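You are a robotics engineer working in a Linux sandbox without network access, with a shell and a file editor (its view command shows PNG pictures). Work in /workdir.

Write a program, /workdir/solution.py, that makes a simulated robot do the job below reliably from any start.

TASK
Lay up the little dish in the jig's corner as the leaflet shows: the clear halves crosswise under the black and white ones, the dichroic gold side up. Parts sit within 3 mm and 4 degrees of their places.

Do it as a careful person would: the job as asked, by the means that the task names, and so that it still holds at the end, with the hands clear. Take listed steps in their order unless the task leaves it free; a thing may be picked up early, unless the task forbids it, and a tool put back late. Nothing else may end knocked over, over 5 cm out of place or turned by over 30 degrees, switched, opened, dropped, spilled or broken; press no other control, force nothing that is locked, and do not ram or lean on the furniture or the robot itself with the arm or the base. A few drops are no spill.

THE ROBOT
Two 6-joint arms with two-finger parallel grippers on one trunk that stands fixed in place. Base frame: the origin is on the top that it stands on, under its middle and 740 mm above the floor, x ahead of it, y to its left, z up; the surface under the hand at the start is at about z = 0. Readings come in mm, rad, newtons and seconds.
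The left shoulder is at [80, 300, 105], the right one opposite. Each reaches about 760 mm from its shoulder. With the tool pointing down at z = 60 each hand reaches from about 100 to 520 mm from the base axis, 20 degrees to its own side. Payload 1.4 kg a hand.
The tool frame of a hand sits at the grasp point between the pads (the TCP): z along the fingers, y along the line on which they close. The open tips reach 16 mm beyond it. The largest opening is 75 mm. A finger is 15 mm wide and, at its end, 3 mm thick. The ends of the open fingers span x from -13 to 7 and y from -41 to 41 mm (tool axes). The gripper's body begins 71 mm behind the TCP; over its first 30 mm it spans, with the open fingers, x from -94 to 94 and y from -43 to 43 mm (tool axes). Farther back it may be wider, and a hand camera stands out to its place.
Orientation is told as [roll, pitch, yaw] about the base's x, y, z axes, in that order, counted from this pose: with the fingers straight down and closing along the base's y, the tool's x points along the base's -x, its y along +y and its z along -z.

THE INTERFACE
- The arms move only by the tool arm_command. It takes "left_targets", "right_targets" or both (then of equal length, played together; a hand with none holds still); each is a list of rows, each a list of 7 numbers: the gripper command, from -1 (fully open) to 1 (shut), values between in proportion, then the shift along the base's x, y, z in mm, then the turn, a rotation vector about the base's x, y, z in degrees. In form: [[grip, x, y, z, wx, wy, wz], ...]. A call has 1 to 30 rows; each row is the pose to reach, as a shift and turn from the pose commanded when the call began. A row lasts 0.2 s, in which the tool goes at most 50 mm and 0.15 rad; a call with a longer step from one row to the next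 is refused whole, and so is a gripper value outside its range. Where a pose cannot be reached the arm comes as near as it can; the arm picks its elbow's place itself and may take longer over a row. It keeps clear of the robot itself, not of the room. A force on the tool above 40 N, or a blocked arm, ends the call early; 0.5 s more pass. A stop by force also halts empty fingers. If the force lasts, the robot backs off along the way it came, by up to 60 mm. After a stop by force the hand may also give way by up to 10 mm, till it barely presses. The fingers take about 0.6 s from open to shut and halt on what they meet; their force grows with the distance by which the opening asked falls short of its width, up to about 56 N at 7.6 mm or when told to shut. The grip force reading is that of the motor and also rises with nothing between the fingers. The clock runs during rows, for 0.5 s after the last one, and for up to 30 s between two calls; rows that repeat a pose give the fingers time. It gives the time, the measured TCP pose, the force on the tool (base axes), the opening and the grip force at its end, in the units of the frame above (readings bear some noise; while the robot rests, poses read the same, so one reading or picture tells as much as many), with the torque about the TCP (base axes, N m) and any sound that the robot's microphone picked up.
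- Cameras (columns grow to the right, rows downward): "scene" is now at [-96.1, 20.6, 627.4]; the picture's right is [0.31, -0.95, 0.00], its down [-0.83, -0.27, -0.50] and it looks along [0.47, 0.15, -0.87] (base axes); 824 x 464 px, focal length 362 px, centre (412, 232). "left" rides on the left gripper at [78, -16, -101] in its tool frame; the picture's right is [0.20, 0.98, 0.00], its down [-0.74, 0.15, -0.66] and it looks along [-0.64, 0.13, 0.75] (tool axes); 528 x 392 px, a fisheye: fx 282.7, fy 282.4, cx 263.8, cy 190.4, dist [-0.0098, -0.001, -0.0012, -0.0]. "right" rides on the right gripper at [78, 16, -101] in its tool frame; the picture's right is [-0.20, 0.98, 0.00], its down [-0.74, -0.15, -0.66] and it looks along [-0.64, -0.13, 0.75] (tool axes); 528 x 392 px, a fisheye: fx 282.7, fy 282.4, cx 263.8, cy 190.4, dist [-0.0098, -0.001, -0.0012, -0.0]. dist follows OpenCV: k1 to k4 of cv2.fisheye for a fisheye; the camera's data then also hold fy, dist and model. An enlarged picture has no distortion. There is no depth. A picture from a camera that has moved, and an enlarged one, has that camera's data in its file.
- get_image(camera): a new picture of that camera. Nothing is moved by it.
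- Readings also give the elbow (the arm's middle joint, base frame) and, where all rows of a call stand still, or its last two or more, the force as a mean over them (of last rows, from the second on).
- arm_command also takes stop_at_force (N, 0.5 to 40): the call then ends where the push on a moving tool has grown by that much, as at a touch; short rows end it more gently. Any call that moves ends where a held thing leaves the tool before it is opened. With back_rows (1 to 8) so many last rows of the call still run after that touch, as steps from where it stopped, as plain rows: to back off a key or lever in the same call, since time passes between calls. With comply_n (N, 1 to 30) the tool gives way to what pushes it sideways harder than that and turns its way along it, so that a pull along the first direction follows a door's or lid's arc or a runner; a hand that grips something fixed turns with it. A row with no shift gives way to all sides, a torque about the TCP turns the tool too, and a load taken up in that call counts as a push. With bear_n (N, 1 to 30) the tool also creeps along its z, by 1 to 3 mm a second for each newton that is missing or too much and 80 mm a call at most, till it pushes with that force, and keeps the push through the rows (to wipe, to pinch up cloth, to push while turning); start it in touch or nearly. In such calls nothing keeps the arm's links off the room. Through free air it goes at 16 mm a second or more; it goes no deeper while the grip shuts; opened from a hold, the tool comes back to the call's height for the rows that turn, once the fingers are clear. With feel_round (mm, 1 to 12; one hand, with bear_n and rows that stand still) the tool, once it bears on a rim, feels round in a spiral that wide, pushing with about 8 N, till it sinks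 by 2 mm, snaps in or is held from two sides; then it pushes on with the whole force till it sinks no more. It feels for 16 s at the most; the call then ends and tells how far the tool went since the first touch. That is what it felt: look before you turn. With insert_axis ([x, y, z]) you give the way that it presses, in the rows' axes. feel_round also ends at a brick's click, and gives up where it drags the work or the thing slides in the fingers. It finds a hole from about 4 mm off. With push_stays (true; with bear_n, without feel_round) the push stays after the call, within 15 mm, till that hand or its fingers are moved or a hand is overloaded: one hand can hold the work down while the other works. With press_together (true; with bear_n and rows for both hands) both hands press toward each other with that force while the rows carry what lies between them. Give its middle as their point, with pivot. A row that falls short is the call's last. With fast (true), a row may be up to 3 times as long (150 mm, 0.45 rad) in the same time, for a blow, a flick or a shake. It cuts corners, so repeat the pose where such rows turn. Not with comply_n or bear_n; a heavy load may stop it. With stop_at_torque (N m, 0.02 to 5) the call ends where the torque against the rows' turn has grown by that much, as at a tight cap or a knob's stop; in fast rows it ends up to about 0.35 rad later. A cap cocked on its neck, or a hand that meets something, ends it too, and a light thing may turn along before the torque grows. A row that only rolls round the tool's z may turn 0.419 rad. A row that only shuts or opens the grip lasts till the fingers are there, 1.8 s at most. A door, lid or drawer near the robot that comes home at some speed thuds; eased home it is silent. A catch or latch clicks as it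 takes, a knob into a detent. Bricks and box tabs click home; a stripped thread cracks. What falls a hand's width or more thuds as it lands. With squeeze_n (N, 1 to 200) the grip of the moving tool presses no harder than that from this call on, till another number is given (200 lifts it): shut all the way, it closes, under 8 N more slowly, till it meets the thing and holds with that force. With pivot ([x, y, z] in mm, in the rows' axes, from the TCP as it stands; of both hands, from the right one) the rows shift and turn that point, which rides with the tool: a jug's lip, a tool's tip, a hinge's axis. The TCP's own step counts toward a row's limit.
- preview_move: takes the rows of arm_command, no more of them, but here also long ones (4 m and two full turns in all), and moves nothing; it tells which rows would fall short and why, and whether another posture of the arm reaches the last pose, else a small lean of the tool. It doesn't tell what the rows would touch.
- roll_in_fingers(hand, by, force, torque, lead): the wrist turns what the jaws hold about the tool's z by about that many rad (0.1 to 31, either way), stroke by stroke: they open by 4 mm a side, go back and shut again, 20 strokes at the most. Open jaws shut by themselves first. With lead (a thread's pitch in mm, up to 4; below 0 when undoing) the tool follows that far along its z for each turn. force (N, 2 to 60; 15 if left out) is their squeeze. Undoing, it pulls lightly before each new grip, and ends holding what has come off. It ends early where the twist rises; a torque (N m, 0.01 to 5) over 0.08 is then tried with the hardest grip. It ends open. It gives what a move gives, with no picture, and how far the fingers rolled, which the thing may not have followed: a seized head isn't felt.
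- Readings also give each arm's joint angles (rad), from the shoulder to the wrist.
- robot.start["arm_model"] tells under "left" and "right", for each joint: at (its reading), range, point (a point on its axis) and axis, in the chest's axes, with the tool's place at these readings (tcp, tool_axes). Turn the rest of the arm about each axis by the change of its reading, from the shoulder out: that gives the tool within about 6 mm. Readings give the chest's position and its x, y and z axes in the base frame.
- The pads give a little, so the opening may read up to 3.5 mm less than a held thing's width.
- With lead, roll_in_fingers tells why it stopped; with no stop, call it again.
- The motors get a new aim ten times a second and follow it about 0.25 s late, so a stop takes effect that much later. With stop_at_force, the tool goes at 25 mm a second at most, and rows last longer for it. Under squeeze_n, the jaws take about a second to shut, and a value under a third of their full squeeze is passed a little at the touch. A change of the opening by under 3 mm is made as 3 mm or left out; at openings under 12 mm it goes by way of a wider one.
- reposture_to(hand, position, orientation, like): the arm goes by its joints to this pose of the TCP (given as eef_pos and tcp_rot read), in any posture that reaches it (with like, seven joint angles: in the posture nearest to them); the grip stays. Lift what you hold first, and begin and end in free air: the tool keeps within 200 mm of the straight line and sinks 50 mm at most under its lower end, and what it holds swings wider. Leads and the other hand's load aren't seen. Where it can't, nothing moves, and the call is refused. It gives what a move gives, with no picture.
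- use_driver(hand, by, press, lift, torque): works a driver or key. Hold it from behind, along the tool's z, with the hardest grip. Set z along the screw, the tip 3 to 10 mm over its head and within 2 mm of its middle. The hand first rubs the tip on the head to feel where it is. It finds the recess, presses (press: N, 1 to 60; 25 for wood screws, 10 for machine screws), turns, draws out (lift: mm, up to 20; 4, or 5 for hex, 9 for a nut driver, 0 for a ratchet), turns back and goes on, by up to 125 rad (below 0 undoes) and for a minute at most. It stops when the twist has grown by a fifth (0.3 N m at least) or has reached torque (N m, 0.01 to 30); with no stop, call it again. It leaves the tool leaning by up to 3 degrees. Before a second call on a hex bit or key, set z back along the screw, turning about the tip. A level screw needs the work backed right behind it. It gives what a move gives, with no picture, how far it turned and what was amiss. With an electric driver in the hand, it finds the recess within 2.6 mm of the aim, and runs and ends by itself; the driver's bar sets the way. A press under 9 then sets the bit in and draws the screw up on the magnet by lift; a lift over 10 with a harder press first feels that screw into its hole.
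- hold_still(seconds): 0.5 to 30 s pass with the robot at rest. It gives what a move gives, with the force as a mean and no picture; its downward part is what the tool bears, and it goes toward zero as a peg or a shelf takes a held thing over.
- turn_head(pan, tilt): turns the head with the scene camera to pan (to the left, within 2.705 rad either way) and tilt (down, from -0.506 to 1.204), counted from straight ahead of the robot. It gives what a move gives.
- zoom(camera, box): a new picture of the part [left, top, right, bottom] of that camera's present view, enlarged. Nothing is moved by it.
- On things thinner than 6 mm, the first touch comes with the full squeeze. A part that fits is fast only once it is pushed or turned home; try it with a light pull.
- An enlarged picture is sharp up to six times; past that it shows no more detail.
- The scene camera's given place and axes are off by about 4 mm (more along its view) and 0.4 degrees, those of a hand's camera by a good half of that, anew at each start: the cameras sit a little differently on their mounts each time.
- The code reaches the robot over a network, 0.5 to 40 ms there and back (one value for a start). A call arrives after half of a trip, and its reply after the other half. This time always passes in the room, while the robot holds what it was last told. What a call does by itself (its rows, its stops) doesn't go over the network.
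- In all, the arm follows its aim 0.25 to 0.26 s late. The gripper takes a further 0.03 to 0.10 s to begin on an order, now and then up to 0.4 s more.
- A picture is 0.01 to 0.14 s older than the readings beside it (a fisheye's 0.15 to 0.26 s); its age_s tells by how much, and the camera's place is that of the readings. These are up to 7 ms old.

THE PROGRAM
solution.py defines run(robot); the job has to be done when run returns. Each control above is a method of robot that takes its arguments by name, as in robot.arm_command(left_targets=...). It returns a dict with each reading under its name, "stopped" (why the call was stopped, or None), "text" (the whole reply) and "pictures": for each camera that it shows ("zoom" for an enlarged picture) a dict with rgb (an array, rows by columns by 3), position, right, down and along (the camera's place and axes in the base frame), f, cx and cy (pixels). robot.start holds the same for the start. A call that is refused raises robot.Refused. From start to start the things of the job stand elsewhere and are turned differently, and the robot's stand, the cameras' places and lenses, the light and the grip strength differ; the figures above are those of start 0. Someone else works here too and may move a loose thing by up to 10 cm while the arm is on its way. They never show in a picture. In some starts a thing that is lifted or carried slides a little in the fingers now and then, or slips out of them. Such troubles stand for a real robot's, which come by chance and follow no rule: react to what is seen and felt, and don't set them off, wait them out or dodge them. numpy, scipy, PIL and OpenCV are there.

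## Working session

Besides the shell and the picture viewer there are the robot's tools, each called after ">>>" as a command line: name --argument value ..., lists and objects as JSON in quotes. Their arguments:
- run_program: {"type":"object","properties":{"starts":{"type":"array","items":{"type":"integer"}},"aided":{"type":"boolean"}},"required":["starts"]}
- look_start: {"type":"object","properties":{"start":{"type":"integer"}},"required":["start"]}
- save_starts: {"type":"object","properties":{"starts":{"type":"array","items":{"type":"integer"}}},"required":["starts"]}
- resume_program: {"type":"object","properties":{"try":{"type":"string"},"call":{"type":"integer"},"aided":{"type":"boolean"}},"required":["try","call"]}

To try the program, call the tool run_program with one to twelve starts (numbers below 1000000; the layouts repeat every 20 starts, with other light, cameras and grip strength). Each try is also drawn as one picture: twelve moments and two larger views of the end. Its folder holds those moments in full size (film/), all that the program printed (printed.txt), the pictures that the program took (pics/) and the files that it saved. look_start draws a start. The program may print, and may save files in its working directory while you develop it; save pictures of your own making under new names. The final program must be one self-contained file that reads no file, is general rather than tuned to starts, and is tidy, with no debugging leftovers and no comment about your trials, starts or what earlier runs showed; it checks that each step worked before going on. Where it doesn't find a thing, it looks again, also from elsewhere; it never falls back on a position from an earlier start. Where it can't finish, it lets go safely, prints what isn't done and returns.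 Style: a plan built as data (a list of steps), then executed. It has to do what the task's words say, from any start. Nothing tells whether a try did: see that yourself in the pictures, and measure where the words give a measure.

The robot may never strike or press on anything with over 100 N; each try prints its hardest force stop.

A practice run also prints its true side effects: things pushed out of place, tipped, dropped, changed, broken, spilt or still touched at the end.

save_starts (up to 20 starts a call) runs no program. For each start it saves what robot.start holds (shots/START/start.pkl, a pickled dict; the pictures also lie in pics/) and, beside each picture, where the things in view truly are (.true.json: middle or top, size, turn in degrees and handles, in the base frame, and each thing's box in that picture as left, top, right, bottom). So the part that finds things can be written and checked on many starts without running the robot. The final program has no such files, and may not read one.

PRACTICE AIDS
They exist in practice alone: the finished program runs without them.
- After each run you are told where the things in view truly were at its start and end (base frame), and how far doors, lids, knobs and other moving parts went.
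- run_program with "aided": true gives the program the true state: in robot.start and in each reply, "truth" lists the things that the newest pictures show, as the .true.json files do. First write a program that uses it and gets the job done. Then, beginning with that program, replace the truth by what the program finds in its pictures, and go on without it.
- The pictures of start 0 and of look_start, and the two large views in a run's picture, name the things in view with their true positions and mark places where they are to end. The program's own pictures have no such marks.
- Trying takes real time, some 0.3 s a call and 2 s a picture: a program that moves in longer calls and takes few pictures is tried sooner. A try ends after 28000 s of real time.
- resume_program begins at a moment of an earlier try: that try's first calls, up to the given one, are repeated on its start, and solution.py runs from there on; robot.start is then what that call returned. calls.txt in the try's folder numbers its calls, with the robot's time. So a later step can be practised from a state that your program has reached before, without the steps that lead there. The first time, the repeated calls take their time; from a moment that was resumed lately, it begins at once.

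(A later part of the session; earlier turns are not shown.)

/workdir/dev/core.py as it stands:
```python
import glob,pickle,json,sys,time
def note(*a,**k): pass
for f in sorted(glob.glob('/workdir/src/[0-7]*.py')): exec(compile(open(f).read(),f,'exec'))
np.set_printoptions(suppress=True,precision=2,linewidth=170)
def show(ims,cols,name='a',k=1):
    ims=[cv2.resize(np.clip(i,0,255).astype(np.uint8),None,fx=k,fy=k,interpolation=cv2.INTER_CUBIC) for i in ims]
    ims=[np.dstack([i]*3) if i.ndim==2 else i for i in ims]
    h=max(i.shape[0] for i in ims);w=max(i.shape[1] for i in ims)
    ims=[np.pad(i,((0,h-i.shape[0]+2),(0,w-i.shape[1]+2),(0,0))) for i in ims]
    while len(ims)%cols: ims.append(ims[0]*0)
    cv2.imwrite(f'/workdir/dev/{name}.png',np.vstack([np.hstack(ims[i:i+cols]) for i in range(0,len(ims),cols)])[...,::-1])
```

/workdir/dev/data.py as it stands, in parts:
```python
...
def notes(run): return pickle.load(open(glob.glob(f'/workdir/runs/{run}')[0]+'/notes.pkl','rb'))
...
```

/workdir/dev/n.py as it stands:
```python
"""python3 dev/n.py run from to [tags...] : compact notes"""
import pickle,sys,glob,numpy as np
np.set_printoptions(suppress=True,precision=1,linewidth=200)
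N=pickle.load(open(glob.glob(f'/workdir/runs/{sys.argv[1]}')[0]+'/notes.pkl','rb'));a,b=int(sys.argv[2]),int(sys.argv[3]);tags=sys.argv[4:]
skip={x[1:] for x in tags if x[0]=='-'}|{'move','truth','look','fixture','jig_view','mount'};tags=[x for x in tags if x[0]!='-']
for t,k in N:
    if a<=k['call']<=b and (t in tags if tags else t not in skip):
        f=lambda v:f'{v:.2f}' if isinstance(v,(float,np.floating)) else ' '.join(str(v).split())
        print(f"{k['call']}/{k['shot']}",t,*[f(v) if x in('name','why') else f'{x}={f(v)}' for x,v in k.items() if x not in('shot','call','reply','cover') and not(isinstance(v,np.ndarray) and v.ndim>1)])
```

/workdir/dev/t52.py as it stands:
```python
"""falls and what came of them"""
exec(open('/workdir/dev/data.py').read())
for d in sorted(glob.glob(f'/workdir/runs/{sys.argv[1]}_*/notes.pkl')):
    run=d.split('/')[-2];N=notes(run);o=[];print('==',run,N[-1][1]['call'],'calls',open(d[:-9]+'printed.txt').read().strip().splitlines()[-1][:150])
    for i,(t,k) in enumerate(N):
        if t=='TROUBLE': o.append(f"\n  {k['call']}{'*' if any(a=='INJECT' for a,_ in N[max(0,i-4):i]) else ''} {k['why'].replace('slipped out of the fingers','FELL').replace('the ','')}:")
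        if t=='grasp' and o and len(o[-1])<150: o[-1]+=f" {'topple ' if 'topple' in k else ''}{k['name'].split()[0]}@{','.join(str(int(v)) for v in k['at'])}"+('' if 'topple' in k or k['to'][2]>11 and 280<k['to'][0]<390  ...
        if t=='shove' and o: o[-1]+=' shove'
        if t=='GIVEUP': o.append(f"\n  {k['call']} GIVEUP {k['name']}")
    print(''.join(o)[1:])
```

>>> run_program --starts '[160,161,163,165,166,167,174,177]' --aided true

```text
start 160: the program ran to its end; ended at 1036 s after 741 calls; force stops 0; side effects: none; picture: runs/023_start160/film.png
truly, at the start (base frame, mm): clear glass half middle [341.0, 563.0, 21.0], turned -87.0 degrees; clear glass half middle [345.0, 473.0, 21.0], turned -87.0 degrees; black glass half middle [349.0, 383.0, 21.0], turned -87.0 degrees; white glass half middle [175.0, 15.0, 21.0], turned -62.0 degrees; broad dichroic bar middle [240.0, -43.0, 21.0], turned -62.0 degrees; slim dichroic bar middle [187.0, -71.0, 21.0], turned -62.0 degrees; dichroic oblong middle [273.0, -105.0, 21.0], turned -62.0 degrees; little dichroic square middle [220.0, -133.0, 21.0], turned -62.0 degrees; turquoise frit pebble middle [299.0, -155.0, 23.0], turned -62.0 degrees; turquoise frit pebble middle [246.0, -183.0, 23.0], turned -62.0 degrees; ribbed sheet rest middle [345.0, 473.0, 10.0], turned -87.0 degrees; sealed aqua frit jar middle [630.0, -220.0, 48.0], turned -102.0 degrees; lay-up leaflet middle [626.0, 140.0, 133.0], turned -79.0 degrees; sealed ivory frit jar middle [660.0, -320.0, 48.0], turned -82.0 degrees; ribbed offcut rest middle [222.0, -73.0, 10.0], turned -62.0 degrees
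truly, at the end (base frame, mm): clear glass half middle [315.0, 200.0, 14.0], turned -180.0 degrees; clear glass half middle [365.0, 200.0, 14.0], turned 180.0 degrees; black glass half middle [340.0, 225.0, 17.0], turned -90.0 degrees; white glass half middle [340.0, 175.0, 17.0], turned 90.0 degrees; broad dichroic bar middle [375.0, 225.0, 20.0], turned -90.0 degrees; slim dichroic bar middle [302.0, 224.0, 20.0], turned -90.0 degrees; dichroic oblong middle [350.0, 225.0, 20.0], turned -90.0 degrees; little dichroic square middle [322.0, 225.0, 20.0], turned -180.0 degrees; turquoise frit pebble middle [365.0, 175.0, 22.0], turned -154.0 degrees; turquoise frit pebble middle [315.0, 174.0, 22.0], turned -22.0 degrees; ribbed sheet rest middle [345.0, 473.0, 10.0], turned -87.0 degrees; ribbed offcut rest middle [222.0, -73.0, 10.0], turned -62.0 degrees; lay-up leaflet middle [626.0, 140.0, 133.0], turned -79.0 degrees; sealed aqua frit jar middle [630.0, -220.0, 48.0], turned -102.0 degrees; sealed ivory frit jar middle [660.0, -320.0, 48.0], turned -82.0 degrees
Starting over with this step: the clear half slipped out of the fingers.
Starting over with this step: the black half slipped out of the fingers.
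Starting over with this step: the black half isn't where it was.
Starting over with this step: the oblong slipped out of the fingers.
Starting over with this step: the pebble slipped out of the fingers.
The dish is laid up.

start 161: the program ran to its end; ended at 868 s after 583 calls; force stops 0; side effects: none; picture: runs/023_start161/film.png
truly, at the start (base frame, mm): clear glass half middle [318.0, 377.0, 21.0], turned -84.0 degrees; clear glass half middle [327.0, 287.0, 21.0], turned -84.0 degrees; black glass half middle [337.0, 198.0, 21.0], turned -84.0 degrees; white glass half middle [281.0, -171.0, 21.0], turned -66.0 degrees; broad dichroic bar middle [342.0, -234.0, 21.0], turned -66.0 degrees; slim dichroic bar middle [287.0, -259.0, 21.0], turned -66.0 degrees; dichroic oblong middle [371.0, -298.0, 21.0], turned -66.0 degrees; little dichroic square middle [316.0, -322.0, 21.0], turned -66.0 degrees; turquoise frit pebble middle [394.0, -349.0, 23.0], turned -66.0 degrees; turquoise frit pebble middle [339.0, -373.0, 23.0], turned -66.0 degrees; ribbed sheet rest middle [327.0, 287.0, 10.0], turned -84.0 degrees; ribbed offcut rest middle [322.0, -263.0, 10.0], turned -66.0 degrees; sealed aqua frit jar middle [630.0, -370.0, 48.0], turned -102.0 degrees; sealed ivory frit jar middle [660.0, -470.0, 48.0], turned -82.0 degrees; lay-up leaflet middle [607.0, 8.0, 133.0], turned -106.0 degrees
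truly, at the end (base frame, mm): clear glass half middle [315.0, 50.0, 14.0], turned -180.0 degrees; clear glass half middle [365.0, 50.0, 14.0], turned 180.0 degrees; black glass half middle [340.0, 75.0, 17.0], turned -90.0 degrees; white glass half middle [340.0, 24.0, 17.0], turned -90.0 degrees; broad dichroic bar middle [376.0, 75.0, 20.0], turned -90.0 degrees; slim dichroic bar middle [303.0, 74.0, 20.0], turned -90.0 degrees; dichroic oblong middle [349.0, 76.0, 20.0], turned 90.0 degrees; little dichroic square middle [324.0, 75.0, 20.0], turned -89.0 degrees; turquoise frit pebble middle [366.0, 25.0, 22.0], turned -7.0 degrees; turquoise frit pebble middle [315.0, 25.0, 22.0], turned -29.0 degrees; ribbed offcut rest middle [322.0, -263.0, 10.0], turned -66.0 degrees; ribbed sheet rest middle [327.0, 287.0, 10.0], turned -84.0 degrees; sealed aqua frit jar middle [630.0, -370.0, 48.0], turned -102.0 degrees; sealed ivory frit jar middle [660.0, -470.0, 48.0], turned -82.0 degrees
Starting over with this step: the broad bar slipped out of the fingers.
Starting over with this step: the slim bar slipped out of the fingers.
Starting over with this step: the oblong slipped out of the fingers.
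Starting over with this step: the pebble slipped out of the fingers.
The dish is laid up.

start 163: the program ran to its end; ended at 996 s after 623 calls; force stops 0; side effects: none; picture: runs/023_start163/film.png
truly, at the start (base frame, mm): clear glass half middle [299.0, 592.0, 21.0], turned -78.0 degrees; clear glass half middle [318.0, 505.0, 21.0], turned -78.0 degrees; black glass half middle [338.0, 417.0, 21.0], turned -78.0 degrees; white glass half middle [176.0, 61.0, 21.0], turned -64.0 degrees; broad dichroic bar middle [239.0, 0.0, 21.0], turned -64.0 degrees; slim dichroic bar middle [185.0, -26.0, 21.0], turned -64.0 degrees; dichroic oblong middle [269.0, -63.0, 21.0], turned -64.0 degrees; little dichroic square middle [215.0, -89.0, 21.0], turned -64.0 degrees; turquoise frit pebble middle [293.0, -114.0, 23.0], turned -64.0 degrees; turquoise frit pebble middle [239.0, -140.0, 23.0], turned -64.0 degrees; lay-up leaflet middle [590.0, 283.0, 133.0], turned -80.0 degrees; ribbed sheet rest middle [318.0, 505.0, 10.0], turned -78.0 degrees; sealed aqua frit jar middle [630.0, -220.0, 48.0], turned -102.0 degrees; sealed ivory frit jar middle [660.0, -320.0, 48.0], turned -82.0 degrees; ribbed offcut rest middle [220.0, -29.0, 10.0], turned -64.0 degrees
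truly, at the end (base frame, mm): clear glass half middle [299.0, 592.0, 21.0], turned -78.0 degrees; clear glass half middle [365.0, 200.0, 14.0], turned 0.0 degrees; black glass half middle [338.0, 417.0, 21.0], turned -78.0 degrees; white glass half middle [176.0, 61.0, 21.0], turned -64.0 degrees; broad dichroic bar middle [239.0, 0.0, 21.0], turned -64.0 degrees; slim dichroic bar middle [185.0, -26.0, 21.0], turned -64.0 degrees; dichroic oblong middle [269.0, -63.0, 21.0], turned -64.0 degrees; little dichroic square middle [215.0, -89.0, 21.0], turned -64.0 degrees; turquoise frit pebble middle [293.0, -114.0, 23.0], turned -64.0 degrees; turquoise frit pebble middle [239.0, -140.0, 23.0], turned -64.0 degrees; ribbed sheet rest middle [318.0, 505.0, 10.0], turned -78.0 degrees; lay-up leaflet middle [590.0, 283.0, 133.0], turned -80.0 degrees; ribbed offcut rest middle [220.0, -29.0, 10.0], turned -64.0 degrees; sealed aqua frit jar middle [630.0, -220.0, 48.0], turned -102.0 degrees; sealed ivory frit jar middle [660.0, -320.0, 48.0], turned -82.0 degrees
Starting over with this step: the clear half slipped out of the fingers.
Starting over with this step: the clear half isn't where it was.
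Starting over with this step: the clear half can't be found.
Starting over with this step: the clear half can't be found.
Not in place: clear half, black half, white half, broad bar, slim bar, oblong, square, pebble, pebble.

start 165: the program ran to its end; ended at 661 s after 480 calls; force stops 0; side effects: none; picture: runs/023_start165/film.png
truly, at the start (base frame, mm): clear glass half middle [371.0, 321.0, 21.0], turned -88.0 degrees; clear glass half middle [374.0, 231.0, 21.0], turned -88.0 degrees; black glass half middle [376.0, 141.0, 21.0], turned -88.0 degrees; white glass half middle [285.0, -200.0, 21.0], turned -115.0 degrees; broad dichroic bar middle [278.0, -287.0, 21.0], turned -115.0 degrees; slim dichroic bar middle [224.0, -261.0, 21.0], turned -115.0 degrees; dichroic oblong middle [249.0, -350.0, 21.0], turned -115.0 degrees; little dichroic square middle [194.0, -325.0, 21.0], turned -115.0 degrees; turquoise frit pebble middle [225.0, -401.0, 23.0], turned -115.0 degrees; ribbed sheet rest middle [374.0, 231.0, 10.0], turned -88.0 degrees; ribbed offcut rest middle [243.0, -290.0, 10.0], turned -115.0 degrees; sealed aqua frit jar middle [630.0, -420.0, 48.0], turned -102.0 degrees; lay-up leaflet middle [610.0, 84.0, 133.0], turned -85.0 degrees; sealed ivory frit jar middle [660.0, -520.0, 48.0], turned -82.0 degrees
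truly, at the end (base frame, mm): clear glass half middle [315.0, 0.0, 14.0], turned -180.0 degrees; clear glass half middle [365.0, 0.0, 14.0], turned -180.0 degrees; black glass half middle [340.0, 25.0, 17.0], turned -90.0 degrees; white glass half middle [340.0, -25.0, 17.0], turned -90.0 degrees; broad dichroic bar middle [376.0, 26.0, 20.0], turned -90.0 degrees; slim dichroic bar middle [302.0, 25.0, 20.0], turned -90.0 degrees; dichroic oblong middle [349.0, 26.0, 20.0], turned -90.0 degrees; little dichroic square middle [322.0, 25.0, 20.0], turned -90.0 degrees; turquoise frit pebble middle [365.0, -24.0, 22.0], turned -25.0 degrees; turquoise frit pebble middle [315.0, -26.0, 22.0], turned 96.0 degrees; ribbed offcut rest middle [243.0, -290.0, 10.0], turned -115.0 degrees; ribbed sheet rest middle [374.0, 231.0, 10.0], turned -88.0 degrees; sealed aqua frit jar middle [630.0, -420.0, 48.0], turned -102.0 degrees; lay-up leaflet middle [610.0, 84.0, 133.0], turned -85.0 degrees; sealed ivory frit jar middle [660.0, -520.0, 48.0], turned -82.0 degrees
Starting over with this step: the square slipped out of the fingers.
The dish is laid up.

start 166: the program ran to its end; ended at 1389 s after 952 calls; force stops 0; side effects: none; picture: runs/023_start166/film.png
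truly, at the start (base frame, mm): clear glass half middle [237.0, 393.0, 21.0], turned -86.0 degrees; clear glass half middle [243.0, 303.0, 21.0], turned -86.0 degrees; black glass half middle [249.0, 213.0, 21.0], turned -86.0 degrees; white glass half middle [290.0, -153.0, 21.0], turned -71.0 degrees; broad dichroic bar middle [345.0, -221.0, 21.0], turned -71.0 degrees; slim dichroic bar middle [289.0, -241.0, 21.0], turned -71.0 degrees; dichroic oblong middle [368.0, -287.0, 21.0], turned -71.0 degrees; little dichroic square middle [312.0, -307.0, 21.0], turned -71.0 degrees; turquoise frit pebble middle [387.0, -340.0, 23.0], turned -71.0 degrees; turquoise frit pebble middle [330.0, -359.0, 23.0], turned -71.0 degrees; ribbed offcut rest middle [323.0, -248.0, 10.0], turned -71.0 degrees; lay-up leaflet middle [525.0, 164.0, 133.0], turned -86.0 degrees; ribbed sheet rest middle [243.0, 303.0, 10.0], turned -86.0 degrees; sealed aqua frit jar middle [580.0, -370.0, 48.0], turned -102.0 degrees; sealed ivory frit jar middle [610.0, -470.0, 48.0], turned -82.0 degrees
truly, at the end (base frame, mm): clear glass half middle [237.0, 393.0, 21.0], turned -86.0 degrees; clear glass half middle [290.0, 75.0, 14.0], turned -90.0 degrees; black glass half middle [249.0, 213.0, 21.0], turned -86.0 degrees; white glass half middle [290.0, -153.0, 21.0], turned -71.0 degrees; broad dichroic bar middle [345.0, -221.0, 21.0], turned -71.0 degrees; slim dichroic bar middle [289.0, -241.0, 21.0], turned -71.0 degrees; dichroic oblong middle [368.0, -287.0, 21.0], turned -71.0 degrees; little dichroic square middle [312.0, -307.0, 21.0], turned -71.0 degrees; turquoise frit pebble middle [387.0, -340.0, 23.0], turned -71.0 degrees; turquoise frit pebble middle [330.0, -359.0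, 23.0], turned -71.0 degrees; ribbed sheet rest middle [243.0, 303.0, 10.0], turned -86.0 degrees; ribbed offcut rest middle [323.0, -248.0, 10.0], turned -71.0 degrees; sealed aqua frit jar middle [580.0, -370.0, 48.0], turned -102.0 degrees; lay-up leaflet middle [525.0, 164.0, 133.0], turned -86.0 degrees; sealed ivory frit jar middle [610.0, -470.0, 48.0], turned -82.0 degrees
Starting over with this step: something is under the fingers.
Starting over with this step: something is under the fingers.
Starting over with this step: something is under the fingers.
Starting over with this step: something is under the fingers.
Not in place: clear half, clear half, black half, white half, broad bar, slim bar, oblong, square, pebble, pebble.

start 167: the program ran to its end; ended at 1183 s after 821 calls; force stops 0; side effects: none; picture: runs/023_start167/film.png
truly, at the start (base frame, mm): clear glass half middle [227.0, 8.0, 21.0], turned -118.0 degrees; clear glass half middle [186.0, -72.0, 21.0], turned -118.0 degrees; black glass half middle [144.0, -151.0, 21.0], turned -118.0 degrees; white glass half middle [324.0, -437.0, 21.0], turned -109.0 degrees; broad dichroic bar middle [326.0, -525.0, 21.0], turned -109.0 degrees; slim dichroic bar middle [269.0, -505.0, 21.0], turned -109.0 degrees; dichroic oblong middle [303.0, -591.0, 21.0], turned -109.0 degrees; little dichroic square middle [246.0, -571.0, 21.0], turned -109.0 degrees; turquoise frit pebble middle [285.0, -644.0, 23.0], turned -109.0 degrees; turquoise frit pebble middle [228.0, -624.0, 23.0], turned -109.0 degrees; ribbed offcut rest middle [291.0, -532.0, 10.0], turned -109.0 degrees; ribbed sheet rest middle [186.0, -72.0, 10.0], turned -118.0 degrees
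truly, at the end (base frame, mm): clear glass half middle [315.0, -200.0, 14.0], turned 0.0 degrees; clear glass half middle [365.0, -200.0, 14.0], turned -180.0 degrees; black glass half middle [340.0, -175.0, 17.0], turned 90.0 degrees; white glass half middle [340.0, -226.0, 17.0], turned -90.0 degrees; broad dichroic bar middle [376.0, -174.0, 20.0], turned 90.0 degrees; slim dichroic bar middle [302.0, -176.0, 20.0], turned -90.0 degrees; dichroic oblong middle [349.0, -175.0, 20.0], turned 90.0 degrees; little dichroic square middle [321.0, -174.0, 20.0], turned -180.0 degrees; turquoise frit pebble middle [315.0, -225.0, 22.0], turned 74.0 degrees; turquoise frit pebble middle [365.0, -226.0, 22.0], turned 127.0 degrees; ribbed offcut rest middle [291.0, -532.0, 10.0], turned -109.0 degrees; ribbed sheet rest middle [186.0, -72.0, 10.0], turned -118.0 degrees; lay-up leaflet middle [594.0, -148.0, 133.0], turned -100.0 degrees
Starting over with this step: the clear half slipped out of the fingers.
Starting over with this step: the white half slipped out of the fingers.
Starting over with this step: the broad bar slipped out of the fingers.
Starting over with this step: the slim bar slipped out of the fingers.
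Starting over with this step: the hand doesn't come to its place.
Starting over with this step: the oblong slipped out of the fingers.
Starting over with this step: the pebble slipped out of the fingers.
Starting over with this step: the pebble slipped out of the fingers.
The dish is laid up.

start 174: the program ran to its end; ended at 687 s after 402 calls; force stops 0; side effects: none; picture: runs/023_start174/film.png
truly, at the start (base frame, mm): clear glass half middle [312.0, 382.0, 21.0], turned -117.0 degrees; clear glass half middle [271.0, 302.0, 21.0], turned -117.0 degrees; black glass half middle [230.0, 222.0, 21.0], turned -117.0 degrees; white glass half middle [195.0, -191.0, 21.0], turned -62.0 degrees; broad dichroic bar middle [260.0, -249.0, 21.0], turned -62.0 degrees; slim dichroic bar middle [207.0, -278.0, 21.0], turned -62.0 degrees; dichroic oblong middle [292.0, -311.0, 21.0], turned -62.0 degrees; little dichroic square middle [239.0, -339.0, 21.0], turned -62.0 degrees; turquoise frit pebble middle [319.0, -361.0, 23.0], turned -62.0 degrees; turquoise frit pebble middle [266.0, -389.0, 23.0], turned -62.0 degrees; ribbed sheet rest middle [271.0, 302.0, 10.0], turned -117.0 degrees; ribbed offcut rest middle [242.0, -279.0, 10.0], turned -62.0 degrees; lay-up leaflet middle [521.0, 130.0, 133.0], turned -87.0 degrees; sealed aqua frit jar middle [580.0, -370.0, 48.0], turned -102.0 degrees; sealed ivory frit jar middle [610.0, -470.0, 48.0], turned -82.0 degrees
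truly, at the end (base frame, mm): clear glass half middle [279.0, 185.0, 20.0], turned -156.0 degrees; clear glass half middle [315.0, 50.0, 14.0], turned 180.0 degrees; black glass half middle [230.0, 222.0, 21.0], turned -117.0 degrees; white glass half middle [195.0, -191.0, 21.0], turned -62.0 degrees; broad dichroic bar middle [260.0, -249.0, 21.0], turned -62.0 degrees; slim dichroic bar middle [207.0, -278.0, 21.0], turned -62.0 degrees; dichroic oblong middle [292.0, -311.0, 21.0], turned -62.0 degrees; little dichroic square middle [239.0, -339.0, 21.0], turned -62.0 degrees; turquoise frit pebble middle [319.0, -361.0, 23.0], turned -62.0 degrees; turquoise frit pebble middle [266.0, -389.0, 23.0], turned -62.0 degrees; ribbed sheet rest middle [271.0, 302.0, 10.0], turned -117.0 degrees; ribbed offcut rest middle [242.0, -279.0, 10.0], turned -62.0 degrees; sealed aqua frit jar middle [580.0, -370.0, 48.0], turned -102.0 degrees; lay-up leaflet middle [521.0, 130.0, 133.0], turned -87.0 degrees; sealed ivory frit jar middle [610.0, -470.0, 48.0], turned -82.0 degrees
Starting over with this step: the clear half slipped out of the fingers.
Starting over with this step: the clear half can't be found.
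Starting over with this step: the clear half can't be found.
Not in place: clear half, black half, white half, broad bar, slim bar, oblong, square, pebble, pebble.

start 177: the program ran to its end; ended at 13407 s after 6166 calls; force stops 0; side effects: none; picture: runs/023_start177/film.png
truly, at the start (base frame, mm): clear glass half middle [347.0, 519.0, 21.0], turned -74.0 degrees; clear glass half middle [372.0, 432.0, 21.0], turned -74.0 degrees; black glass half middle [398.0, 346.0, 21.0], turned -74.0 degrees; white glass half middle [259.0, -43.0, 21.0], turned -99.0 degrees; broad dichroic bar middle [276.0, -128.0, 21.0], turned -99.0 degrees; slim dichroic bar middle [217.0, -119.0, 21.0], turned -99.0 degrees; dichroic oblong middle [266.0, -197.0, 21.0], turned -99.0 degrees; little dichroic square middle [206.0, -188.0, 21.0], turned -99.0 degrees; turquoise frit pebble middle [257.0, -253.0, 23.0], turned -99.0 degrees; turquoise frit pebble middle [198.0, -244.0, 23.0], turned -99.0 degrees; ribbed sheet rest middle [372.0, 432.0, 10.0], turned -74.0 degrees; sealed aqua frit jar middle [630.0, -270.0, 48.0], turned -102.0 degrees; ribbed offcut rest middle [244.0, -141.0, 10.0], turned -99.0 degrees; lay-up leaflet middle [627.0, 180.0, 133.0], turned -83.0 degrees; sealed ivory frit jar middle [660.0, -370.0, 48.0], turned -82.0 degrees
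truly, at the end (base frame, mm): clear glass half middle [315.0, 150.0, 14.0], turned 180.0 degrees; clear glass half middle [365.0, 150.0, 14.0], turned 0.0 degrees; black glass half middle [340.0, 175.0, 17.0], turned -90.0 degrees; white glass half middle [340.0, 125.0, 17.0], turned -90.0 degrees; broad dichroic bar middle [376.0, 176.0, 20.0], turned -90.0 degrees; slim dichroic bar middle [302.0, 175.0, 20.0], turned 90.0 degrees; dichroic oblong middle [261.0, -81.0, 14.0], turned -161.0 degrees; little dichroic square middle [206.0, -190.0, 21.0], turned -99.0 degrees; turquoise frit pebble middle [257.0, -254.0, 23.0], turned -99.0 degrees; turquoise frit pebble middle [198.0, -245.0, 23.0], turned -99.0 degrees; ribbed sheet rest middle [372.0, 432.0, 10.0], turned -74.0 degrees; ribbed offcut rest middle [243.0, -143.0, 10.0], turned -99.0 degrees; sealed aqua frit jar middle [630.0, -270.0, 48.0], turned -102.0 degrees; sealed ivory frit jar middle [660.0, -370.0, 48.0], turned -82.0 degrees; lay-up leaflet middle [627.0, 180.0, 133.0], turned -83.0 degrees
 was.
Starting over with this step: the jig isn't where it was.
Starting over with this step: the jig isn't where it was.
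Starting over with this step: the jig isn't where it was.
Starting over with this step: the jig isn't where it was.
Starting over with this step: the jig isn't where it was.
Starting over with this step: the jig isn't where it was.
Starting over with this step: the jig isn't where it was.
Starting over with this step: the jig isn't where it was.
Starting over with this step: the jig isn't where it was.
Starting over with this step: the jig isn't where it was.
Starting over with this step: the jig isn't where it was.
Starting over with this step: the jig isn't where it was.
Starting over with this step: the jig isn't where it was.
Starting over with this step: the jig isn't where it was.
Starting over with this step: the jig isn't where it was.
Starting over with this step: the jig isn't where it was.
Starting over with this step: the jig isn't where it was.
Starting over with this step: the jig isn't where it was.
Starting over with this step: the jig isn't where it was.
Starting over with this step: the jig isn't where it was.
Starting over with this step: the jig isn't where it was.
Starting over with this step: the jig isn't where it was.
Starting over with this step: the jig isn't where it was.
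Starting over with this step: the jig isn't where it was.
Starting over with this step: the jig isn't where it was.
Starting over with this step: the jig isn't where it was.
Starting over with this step: the jig isn't where it was.
Starting over with this step: the jig isn't where it was.
Starting over with this step: the jig isn't where it was.
Starting over with this step: the jig isn't where it was.
Starting over with this step: the jig isn't where it was.
Starting over with this step: the jig isn't where it was.
Starting over with this step: the jig isn't where it was.
Starting over with this step: the jig isn't where it was.
Starting over with this step: the jig isn't where it was.
Starting over with this step: the jig isn't where it was.
Starting over with this step: the jig isn't where it was.
Starting over with this step: the jig isn't where it was.
Starting over with this step: the jig isn't where it was.
Starting over with this step: the jig isn't where it was.
Starting over with this step: the jig isn't where it was.
Starting over with this step: the jig isn't where it was.
Not in place: clear half, oblong, square, pebble, pebble.
```

```bash
cd /workdir; python3 dev/t52.py 023 | cut -c1-200 | awk '!/jig isn/ || n++<2'
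```

```text
== 023_start160 741 calls The dish is laid up.
  45* clear half FELL: clear@351,294,14 clear@346,574,19 black@354,393,19
  202* black half FELL: black@345,340,16
  215 black half isn't where it was: black@352,318,9 white@179,24,18 broad@244,-33,18 slim@191,-61,18 oblong@276,-95,18
  463* oblong FELL: oblong@345,137,11 square@223,-123,19 pebble@303,-145,19 pebble@370,182,17 pebble@250,-173,19
  624* pebble FELL: pebble@286,-30,0>aside topple pebble@301,0,0 pebble@460,4,0
== 023_start161 583 calls The dish is laid up.
  257* broad bar FELL: broad@351,-187,11>aside topple broad@470,-236,0 broad@165,145,0 slim@288,-264,18
  375* slim bar FELL: slim@294,-88,0 oblong@371,-303,18
  439* oblong FELL: oblong@357,-105,0 square@317,-328,18 pebble@395,-355,19 pebble@340,-380,19
  545* pebble FELL: pebble@333,-289,12
== 023_start163 623 calls Not in place: clear half, black half, white half, broad bar, slim bar, oblong, square, pebble, pebble.
  249* clear half FELL: clear@358,239,16 clear@223,478,22
  323 clear half isn't where it was:
  438 clear half can't be found:
  558 clear half can't be found:
== 023_start165 480 calls The dish is laid up.
  361* square FELL: square@261,-157,12 pebble@230,-398,19 pebble@172,-371,19
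== 023_start166 952 calls Not in place: clear half, clear half, black half, white half, broad bar, slim bar, oblong, square, pebble, pebble.
  477 something is under fingers: clear@277,72,12>aside
  683 something is under fingers: clear@283,72,12>aside
  795 something is under fingers: clear@283,72,12>aside
  877 something is under fingers:
== 023_start167 821 calls The dish is laid up.
  97* clear half FELL: clear@269,-106,11 black@135,-150,19 white@312,-435,18
  292* white half FELL: white@325,-328,0 broad@316,-518,19
  392* broad bar FELL: broad@344,-315,0 slim@260,-499,19
  445* slim bar FELL: slim@253,-265,11>aside
  497 hand doesn't come to its place: topple slim@330,-57,0 slim@422,0,0 oblong@294,-585,19
  606* oblong FELL: oblong@325,-265,12 square@238,-566,19 pebble@220,-619,19
  696* pebble FELL: pebble@248,-524,12 pebble@274,-638,19
  771* pebble FELL: pebble@298,-355,0
== 023_start174 402 calls Not in place: clear half, black half, white half, broad bar, slim bar, oblong, square, pebble, pebble.
  93 clear half FELL:
  220 clear half can't be found:
  339 clear half can't be found:
== 023_start177 6166 calls Not in place: clear half, oblong, square, pebble, pebble.
  168* clear half FELL: clear@331,262,9 black@404,344,18 white@267,-42,18
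  310* white half FELL: white@300,22,0 broad@284,-128,18
  423* broad bar FELL: broad@294,-98,15 slim@225,-119,18
  485* slim bar FELL: slim@284,44,0 oblong@274,-197,18>aside oblong@267,-43,12
  543* oblong FELL:
  553 jig isn't where it was:
  627 jig isn't where it was:
```

```bash
cd /workdir && python3 dev/n.py 023_start177 520 560 | grep -v "confirm\|steer" | cut -c1-190; python3 dev/n.py 023_start177 0 12 fixture | cut -c1-190; python3 - <<'E'
exec(open('/workdir/dev/data.py').read())
N=notes('023_start177');print([(k['call'],k['step'].round(1).tolist(),k['count']) for t,k in N if t=='jig_view'][-8:])
E
```

```text
523/173 released slim bar at=[ 25.8 -88. 20.6] tips=20.65
524/173 hidden side=left share=[ 0. 17. 0.]
526/173 hidden side=right share=[0. 0. 0.]
527/174 state errors=[('cle', 0.0, 0.0, 0.0), ('cle', 0.0, 0.0, 0.0), ('bla', 0.0, 0.1, -0.1), ('whi', 0.0, 0.0, 0.1), ('bro', -0.9, -0.3, -0.4), ('sli', 0.4, -0.0, 0.1)]
527/174 grasp oblong side=right shift=0 angle=0 gap=8.00 lean=0 risk=0 foot=-1.60 at=[ 274. -197.4 19. ] to=[267.1 -43.7 12. ]
527/174 grasp oblong side=left shift=0 angle=0 gap=8.00 lean=0 risk=0 foot=0.50 at=[267.1 -43.7 12. ] to=[358.8 174.7 18. ]
540/178 gripped oblong opening=20.50 off=[ 0.5 -1. 1.3] tips=-2.89
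541/178 INJECT oblong row=13 of=18
543/178 TROUBLE the oblong slipped out of the fingers
544/178 released oblong at=[ 253.3 -131.8 51.9] tips=49.00
551/182 hidden side=left share=[0. 0. 0.]
551/182 hidden side=right share=[0. 0. 0.]
552/183 search oblong over=0 radius=85 pro=1.00 contra=0.00 at=[269.8 -81.2 12. ] yaw=18.29 tilt=0.00
552/183 hidden side=left share=[0. 0. 0.]
552/183 hidden side=right share=[0. 0. 0.]
553/184 TROUBLE the jig isn't where it was
557/188 hidden side=left share=[0. 3.1 0. ]
557/188 hidden side=right share=[0. 0. 0.]
558/189 search clear half over=0 radius=85 pro=0.00 contra=1.00 at=[522.5 12.9 12. ] yaw=-83.04 tilt=0.00
558/189 hidden side=left share=[ 0. 20.8 0. ]
558/189 hidden side=right share=[0. 0. 0.]
559/190 search clear half over=0 radius=125 pro=0.00 contra=1.00 at=[520.6 32.4 12. ] yaw=-83.65 tilt=0.00
559/190 hidden side=left share=[ 0. 11.3 0. ]
559/190 hidden side=right share=[0. 0. 0.]
560/191 search clear half over=0 radius=125 pro=0.10 contra=0.19 at=[345.7 71.3 17.4] yaw=-1.28 tilt=0.00
560/191 hidden side=left share=[0. 0. 0.]
560/191 hidden side=right share=[ 0. 17.1 0. ]
6/4 fixture jig at=[341.2 141.2] yaw=-90.13 x=[ 1. -0.7 -0.1] count=233 share=0.46
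7/5 fixture rest at=[ 251.9 -143. ] yaw=81.32 x=[-1. -0.1 1.3] count=347 share=0.68
8/6 fixture rest at=[383.7 433.8] yaw=106.32 x=[-0.7 -1.5 -1.7] count=157 share=0.37
[(297, [0.3, 0.6, 0.4, -0.0, 0.0, -0.0], 295), (320, [0.1, 1.0, 0.3, -0.1, 0.0, -0.0], 291), (378, [0.4, 0.2, 0.5, -0.0, 0.0, 0.0], 288), (403, [0.3, 0.6, 0.4, -0.0, 0.0, -0.0], 291), (433, [0.2, 0.9, 0.3, -0.1, 0.0, -0.0], 307), (468, [0.3, 0.8, 0.4, -0.1, 0.0, -0.0], 293), (495, [0.3, 0.6, 0.4, -0.0, 0.0, -0.0], 289), (527, [0.3, 0.7, 0.4, -0.1, 0.0, -0.0], 299)]
```

```bash
cd /workdir && wc -l src/* && cat dev/hook.py && cat src/70_job.py
```

```text
   15 src/00_head.py
  222 src/10_geometry.py
  122 src/20_fixtures.py
   95 src/25_survey.py
   66 src/30_kinematics.py
  212 src/40_arm.py
  295 src/50_pieces.py
  224 src/55_bench.py
  405 src/60_work.py
  176 src/70_job.py
 1832 total
import pickle, time, traceback
NOTES=[];LINES=[];PICS=[0];QUIET={'move','look','truth','hidden'};SHOTS=[0]
np.set_printoptions(suppress=True,precision=1,linewidth=200)
def note(tag,**k):
    if 'reply' in k: k['reply']={a:b for a,b in k['reply'].items() if a not in('pictures','text','arm_model')}
    k['call']=PICS[0];k['shot']=SHOTS[0];NOTES.append((tag,k))
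    if tag not in QUIET or k.get('stopped'):
        LINES.append(' '.join(map(str,(PICS[0],tag,*[f"{a}={b:.2f}" if isinstance(b,(float,np.floating)) else f"{a}={b}" for a,b in k.items() if a not in('shot','call','reply','cover') and not(isinstance(b,np.ndarray) and b.ndim>1)]))))
class Counting:
    def __init__(s,r): s.r=r;s.start=r.start;s.Refused=r.Refused;s.truth=[]
    def __getattr__(s,n):
        f=getattr(s.r,n)
        def g(**k):
            out=f(**k);PICS[0]+=1;SHOTS[0]+=n in('get_image','zoom')
            if out.get('truth'): s.truth=out['truth'];NOTES.append(('truth',dict(call=PICS[0],shot=SHOTS[0],things=out['truth'])))
            return out
        return g
_run=run
def run(robot):
    try: _run(Counting(robot))
    except Exception: print(traceback.format_exc()[-500:])
    pickle.dump(NOTES,open('notes.pkl','wb'))
    open('notes.txt','w').write('\n'.join(LINES)+'\n')
# ---------------------------------------------------------------- the job

@dataclass(eq=False)
class Step:
    """A piece and its place in the jig's frame: x, y, yaw and the height of its underside."""
    kind: Kind
    place: tuple
    piece: Piece = None
    tries: int = 0
    corrections: int = 0  # the tries that began with the piece about in its place


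def make_plan():
    """The leaflet's steps, in its order."""
    base, top, trim = PAPER_TOP, PAPER_TOP + 3, PAPER_TOP + 6
    return [Step(CLEAR, (50, -25, 0, base)), Step(CLEAR, (50, -75, 0, base)),
            Step(BLACK, (25, -50, 90, top)), Step(WHITE, (75, -50, 90, top)),
            Step(BROAD, (25, -14, 0, trim)), Step(SLIM, (25, -88, 0, trim)),
            Step(OBLONG, (25, -41, 0, trim)), Step(SQUARE, (25, -68, 0, trim)),
            Step(PEBBLE, (75, -25, 0, trim)), Step(PEBBLE, (75, -75, 0, trim))]


OUTWARD = np.array([[1.0, 0, 0], [0, -1.0, 0]])  # away from each of the two fences, in the jig's frame
PLAY = flat(0.4, -0.4)  # the places begin this far from the fences
SIDE_ROOM, END_ROOM = 9.0, 6.0  # a half is laid down this far from its place, for the fingers, then pushed home
MOST_TRIES, MOST_ACTIONS = 20, 90


class Job:
    """Carries out a plan: after every action it looks at the jig and takes up the first step that isn't done."""

    def __init__(self, robot, plan):
        self.plan = plan
        for step in plan:
            step.piece = Piece(step.kind)
        self.bench = Bench(robot, [step.piece for step in plan])
        self.worker = Worker(self.bench)

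    def error(self, step):
        """The piece's offsets from its place: away from each fence, in height, and in yaw."""
        T = inverse(self.bench.jig.pose @ PLAY) @ step.piece.pose
        shift = T[:3, 3] - flat(*step.place)[:3, 3]
        offsets = OUTWARD @ shift
        if step.kind.is_half:  # the fences let it come no nearer
            offsets = np.where(offsets > -3.5, np.maximum(offsets, 0), offsets)
        return offsets, shift[2], 0 if step.kind.is_round else wrap(yaw_of(T) - step.place[2], step.kind.period)

    def is_level(self, step):
        piece = step.piece
        return piece.pose is not None and piece.kind == step.kind and abs(self.error(step)[1]) < 1.5 and tilt_of(piece.pose) < 2.5

    def is_done(self, step):
        if not self.is_level(step):
            return False
        offsets, _, yaw = self.error(step)
        near, straight = (2.8, 3.5) if step.corrections > 2 else (2.0, 2.5) if step.kind.is_half else (2.5, 3.0)
        return norm(offsets) < near and abs(yaw) < straight

    def can_slide_home(self, step):
        if not (step.kind.is_half and self.is_level(step)):
            return False
        offsets, _, yaw = self.error(step)
        return offsets.min() >= 0 and offsets.max() < 65 and abs(yaw) < 15

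    def share_out(self):
        """Of two like pieces, the earlier step gets the one that is nearer to being in place."""
        for first, second in combinations(self.plan, 2):
            if first.kind == second.kind and not self.is_done(first):
                costs = []
                for _ in range(2):
                    known = first.piece.pose is not None
                    costs.append((not known, not self.can_slide_home(first), known and norm(self.error(first)[0])))
                    first.piece, second.piece = second.piece, first.piece
                if costs[1] < costs[0] and not (self.is_done(second) and not second.kind.is_half):
                    first.piece, second.piece = second.piece, first.piece

    def slide_home(self, step):
        """Pushes a half into the corner: sideways, by way of its neighbour if that is laid, then lengthwise.

        Returns whether there was room for the push that it needed most."""
        sideways, worst = int(step.place[2] == 0), self.error(step)[0].argmax()
        outer = [s for s in self.plan if s.place[3] == step.place[3] and self.can_slide_home(s)][-1]
        for pushed, axis in ((outer, sideways), (step, 1 - sideways)):
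            offsets, _, yaw = self.error(pushed)
            if self.worker.push(pushed.piece, self.bench.jig.pose[:3, :3] @ OUTWARD[axis], offsets[axis]):
                if self.error(pushed)[0][axis] < 1:
                    pushed.piece.pose = pushed.piece.pose @ flat(0, 0, -yaw)
                if pushed is not step:
                    step.piece.pose = pose(position=-self.error(step)[0][axis] * self.bench.jig.pose[:3, :3] @ OUTWARD[axis]) @ step.piece.pose
            elif axis == worst:
                return False
        return True

    def landing(self, step):
        """Where a piece is laid down."""
        room = ((END_ROOM, SIDE_ROOM) if step.place[2] == 0 else (SIDE_ROOM, END_ROOM)) if step.kind.is_half else (0, 0)
        return self.bench.jig.pose @ PLAY @ pose(position=np.array(room) @ OUTWARD) @ flat(*step.place)

    def obstacle(self, step):
        """A piece that has to go before this step's piece can be carried to its place, or None."""
        later = [s.piece for s in self.plan[self.plan.index(step) + 1:] if s.piece.pose is not None]
        grown = np.add(step.kind.size[:2], (4, 14) if step.kind.is_half else 2)
        spots = carry(self.landing(step), footprint(*grown, 3))
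        found = next((piece for piece in later if height_map([piece.block], spots).max() > step.place[3] + 1), step.piece)
        for _ in self.plan:
            found = next((piece for piece in self.bench.others(found) if piece.lies_on(found)), found)
        return None if found is step.piece else found

    def advance(self, step):
        """Does the next thing that brings a step's piece nearer to its place."""
        worker, piece = self.worker, step.piece
        if piece.pose is None:
            self.bench.locate(piece)
            if piece.pose is None:
                step.tries += MOST_TRIES // 2
                raise Trouble(f"the {step.kind.name} can't be found")
        elif not (self.can_slide_home(step) and self.slide_home(step)):
            obstacle, target = self.obstacle(step), self.landing(step)
            if obstacle:
                piece, grasp = obstacle, worker.plan_aside(obstacle)
            elif piece.kind.overturn:
                grasp = worker.plan_overturn(piece)
            else:
                grasp = worker.plan_carry(piece, piece.pose, target) or worker.plan_aside(piece, target)
            if grasp:
                worker.carry_piece(piece, grasp)
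            elif not worker.shove(piece):
                raise Trouble(f"there is no way to take the {piece.kind.name}")

    def recover(self, piece):
        self.worker.let_go()
        self.bench.survey()
        self.bench.locate(piece)

    def undone(self):
        return [step for step in self.plan if not (self.bench.fixtures and self.is_done(step))]

    def execute(self):
        self.bench.survey()
        self.bench.take_stock()
        troubled = None
        for _ in range(MOST_ACTIONS):
            step = None
            try:
                if troubled:
                    self.recover(troubled.piece)
                troubled = None
                self.bench.inspect()
                self.share_out()
                step = next(iter(self.undone()), None)
                note("state", errors=[(s.kind.name[:3], *np.round(self.error(s)[0], 1).tolist(), round(float(self.error(s)[2]), 1)) for s in self.plan if s.piece.pose is not None and norm(self.error(s)[0]) < 40])  #DEV
                if step is None or step.tries >= MOST_TRIES:
                    return
                step.tries += 1
                step.corrections += self.is_level(step) and norm(self.error(step)[0]) < 15
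                self.advance(step)
            except Trouble as trouble:
                print(f"Starting over with this step: {trouble}.")
                note("TROUBLE", why=str(trouble))  #DEV
                troubled = step or troubled or self.plan[0]

    def finish(self):
        for action in (self.worker.let_go, *(arm.park for arm in self.bench.arms)):
            with suppress(Trouble):
                action()


def run(robot):
    job = Job(robot, make_plan())
    try:
        job.execute()
    except Trouble as trouble:
        print(f"Stopping: {trouble}.")
    job.finish()
    undone = job.undone()
    print("Not in place: " + ", ".join(step.kind.name for step in undone) + "." if undone else "The dish is laid up.")
```

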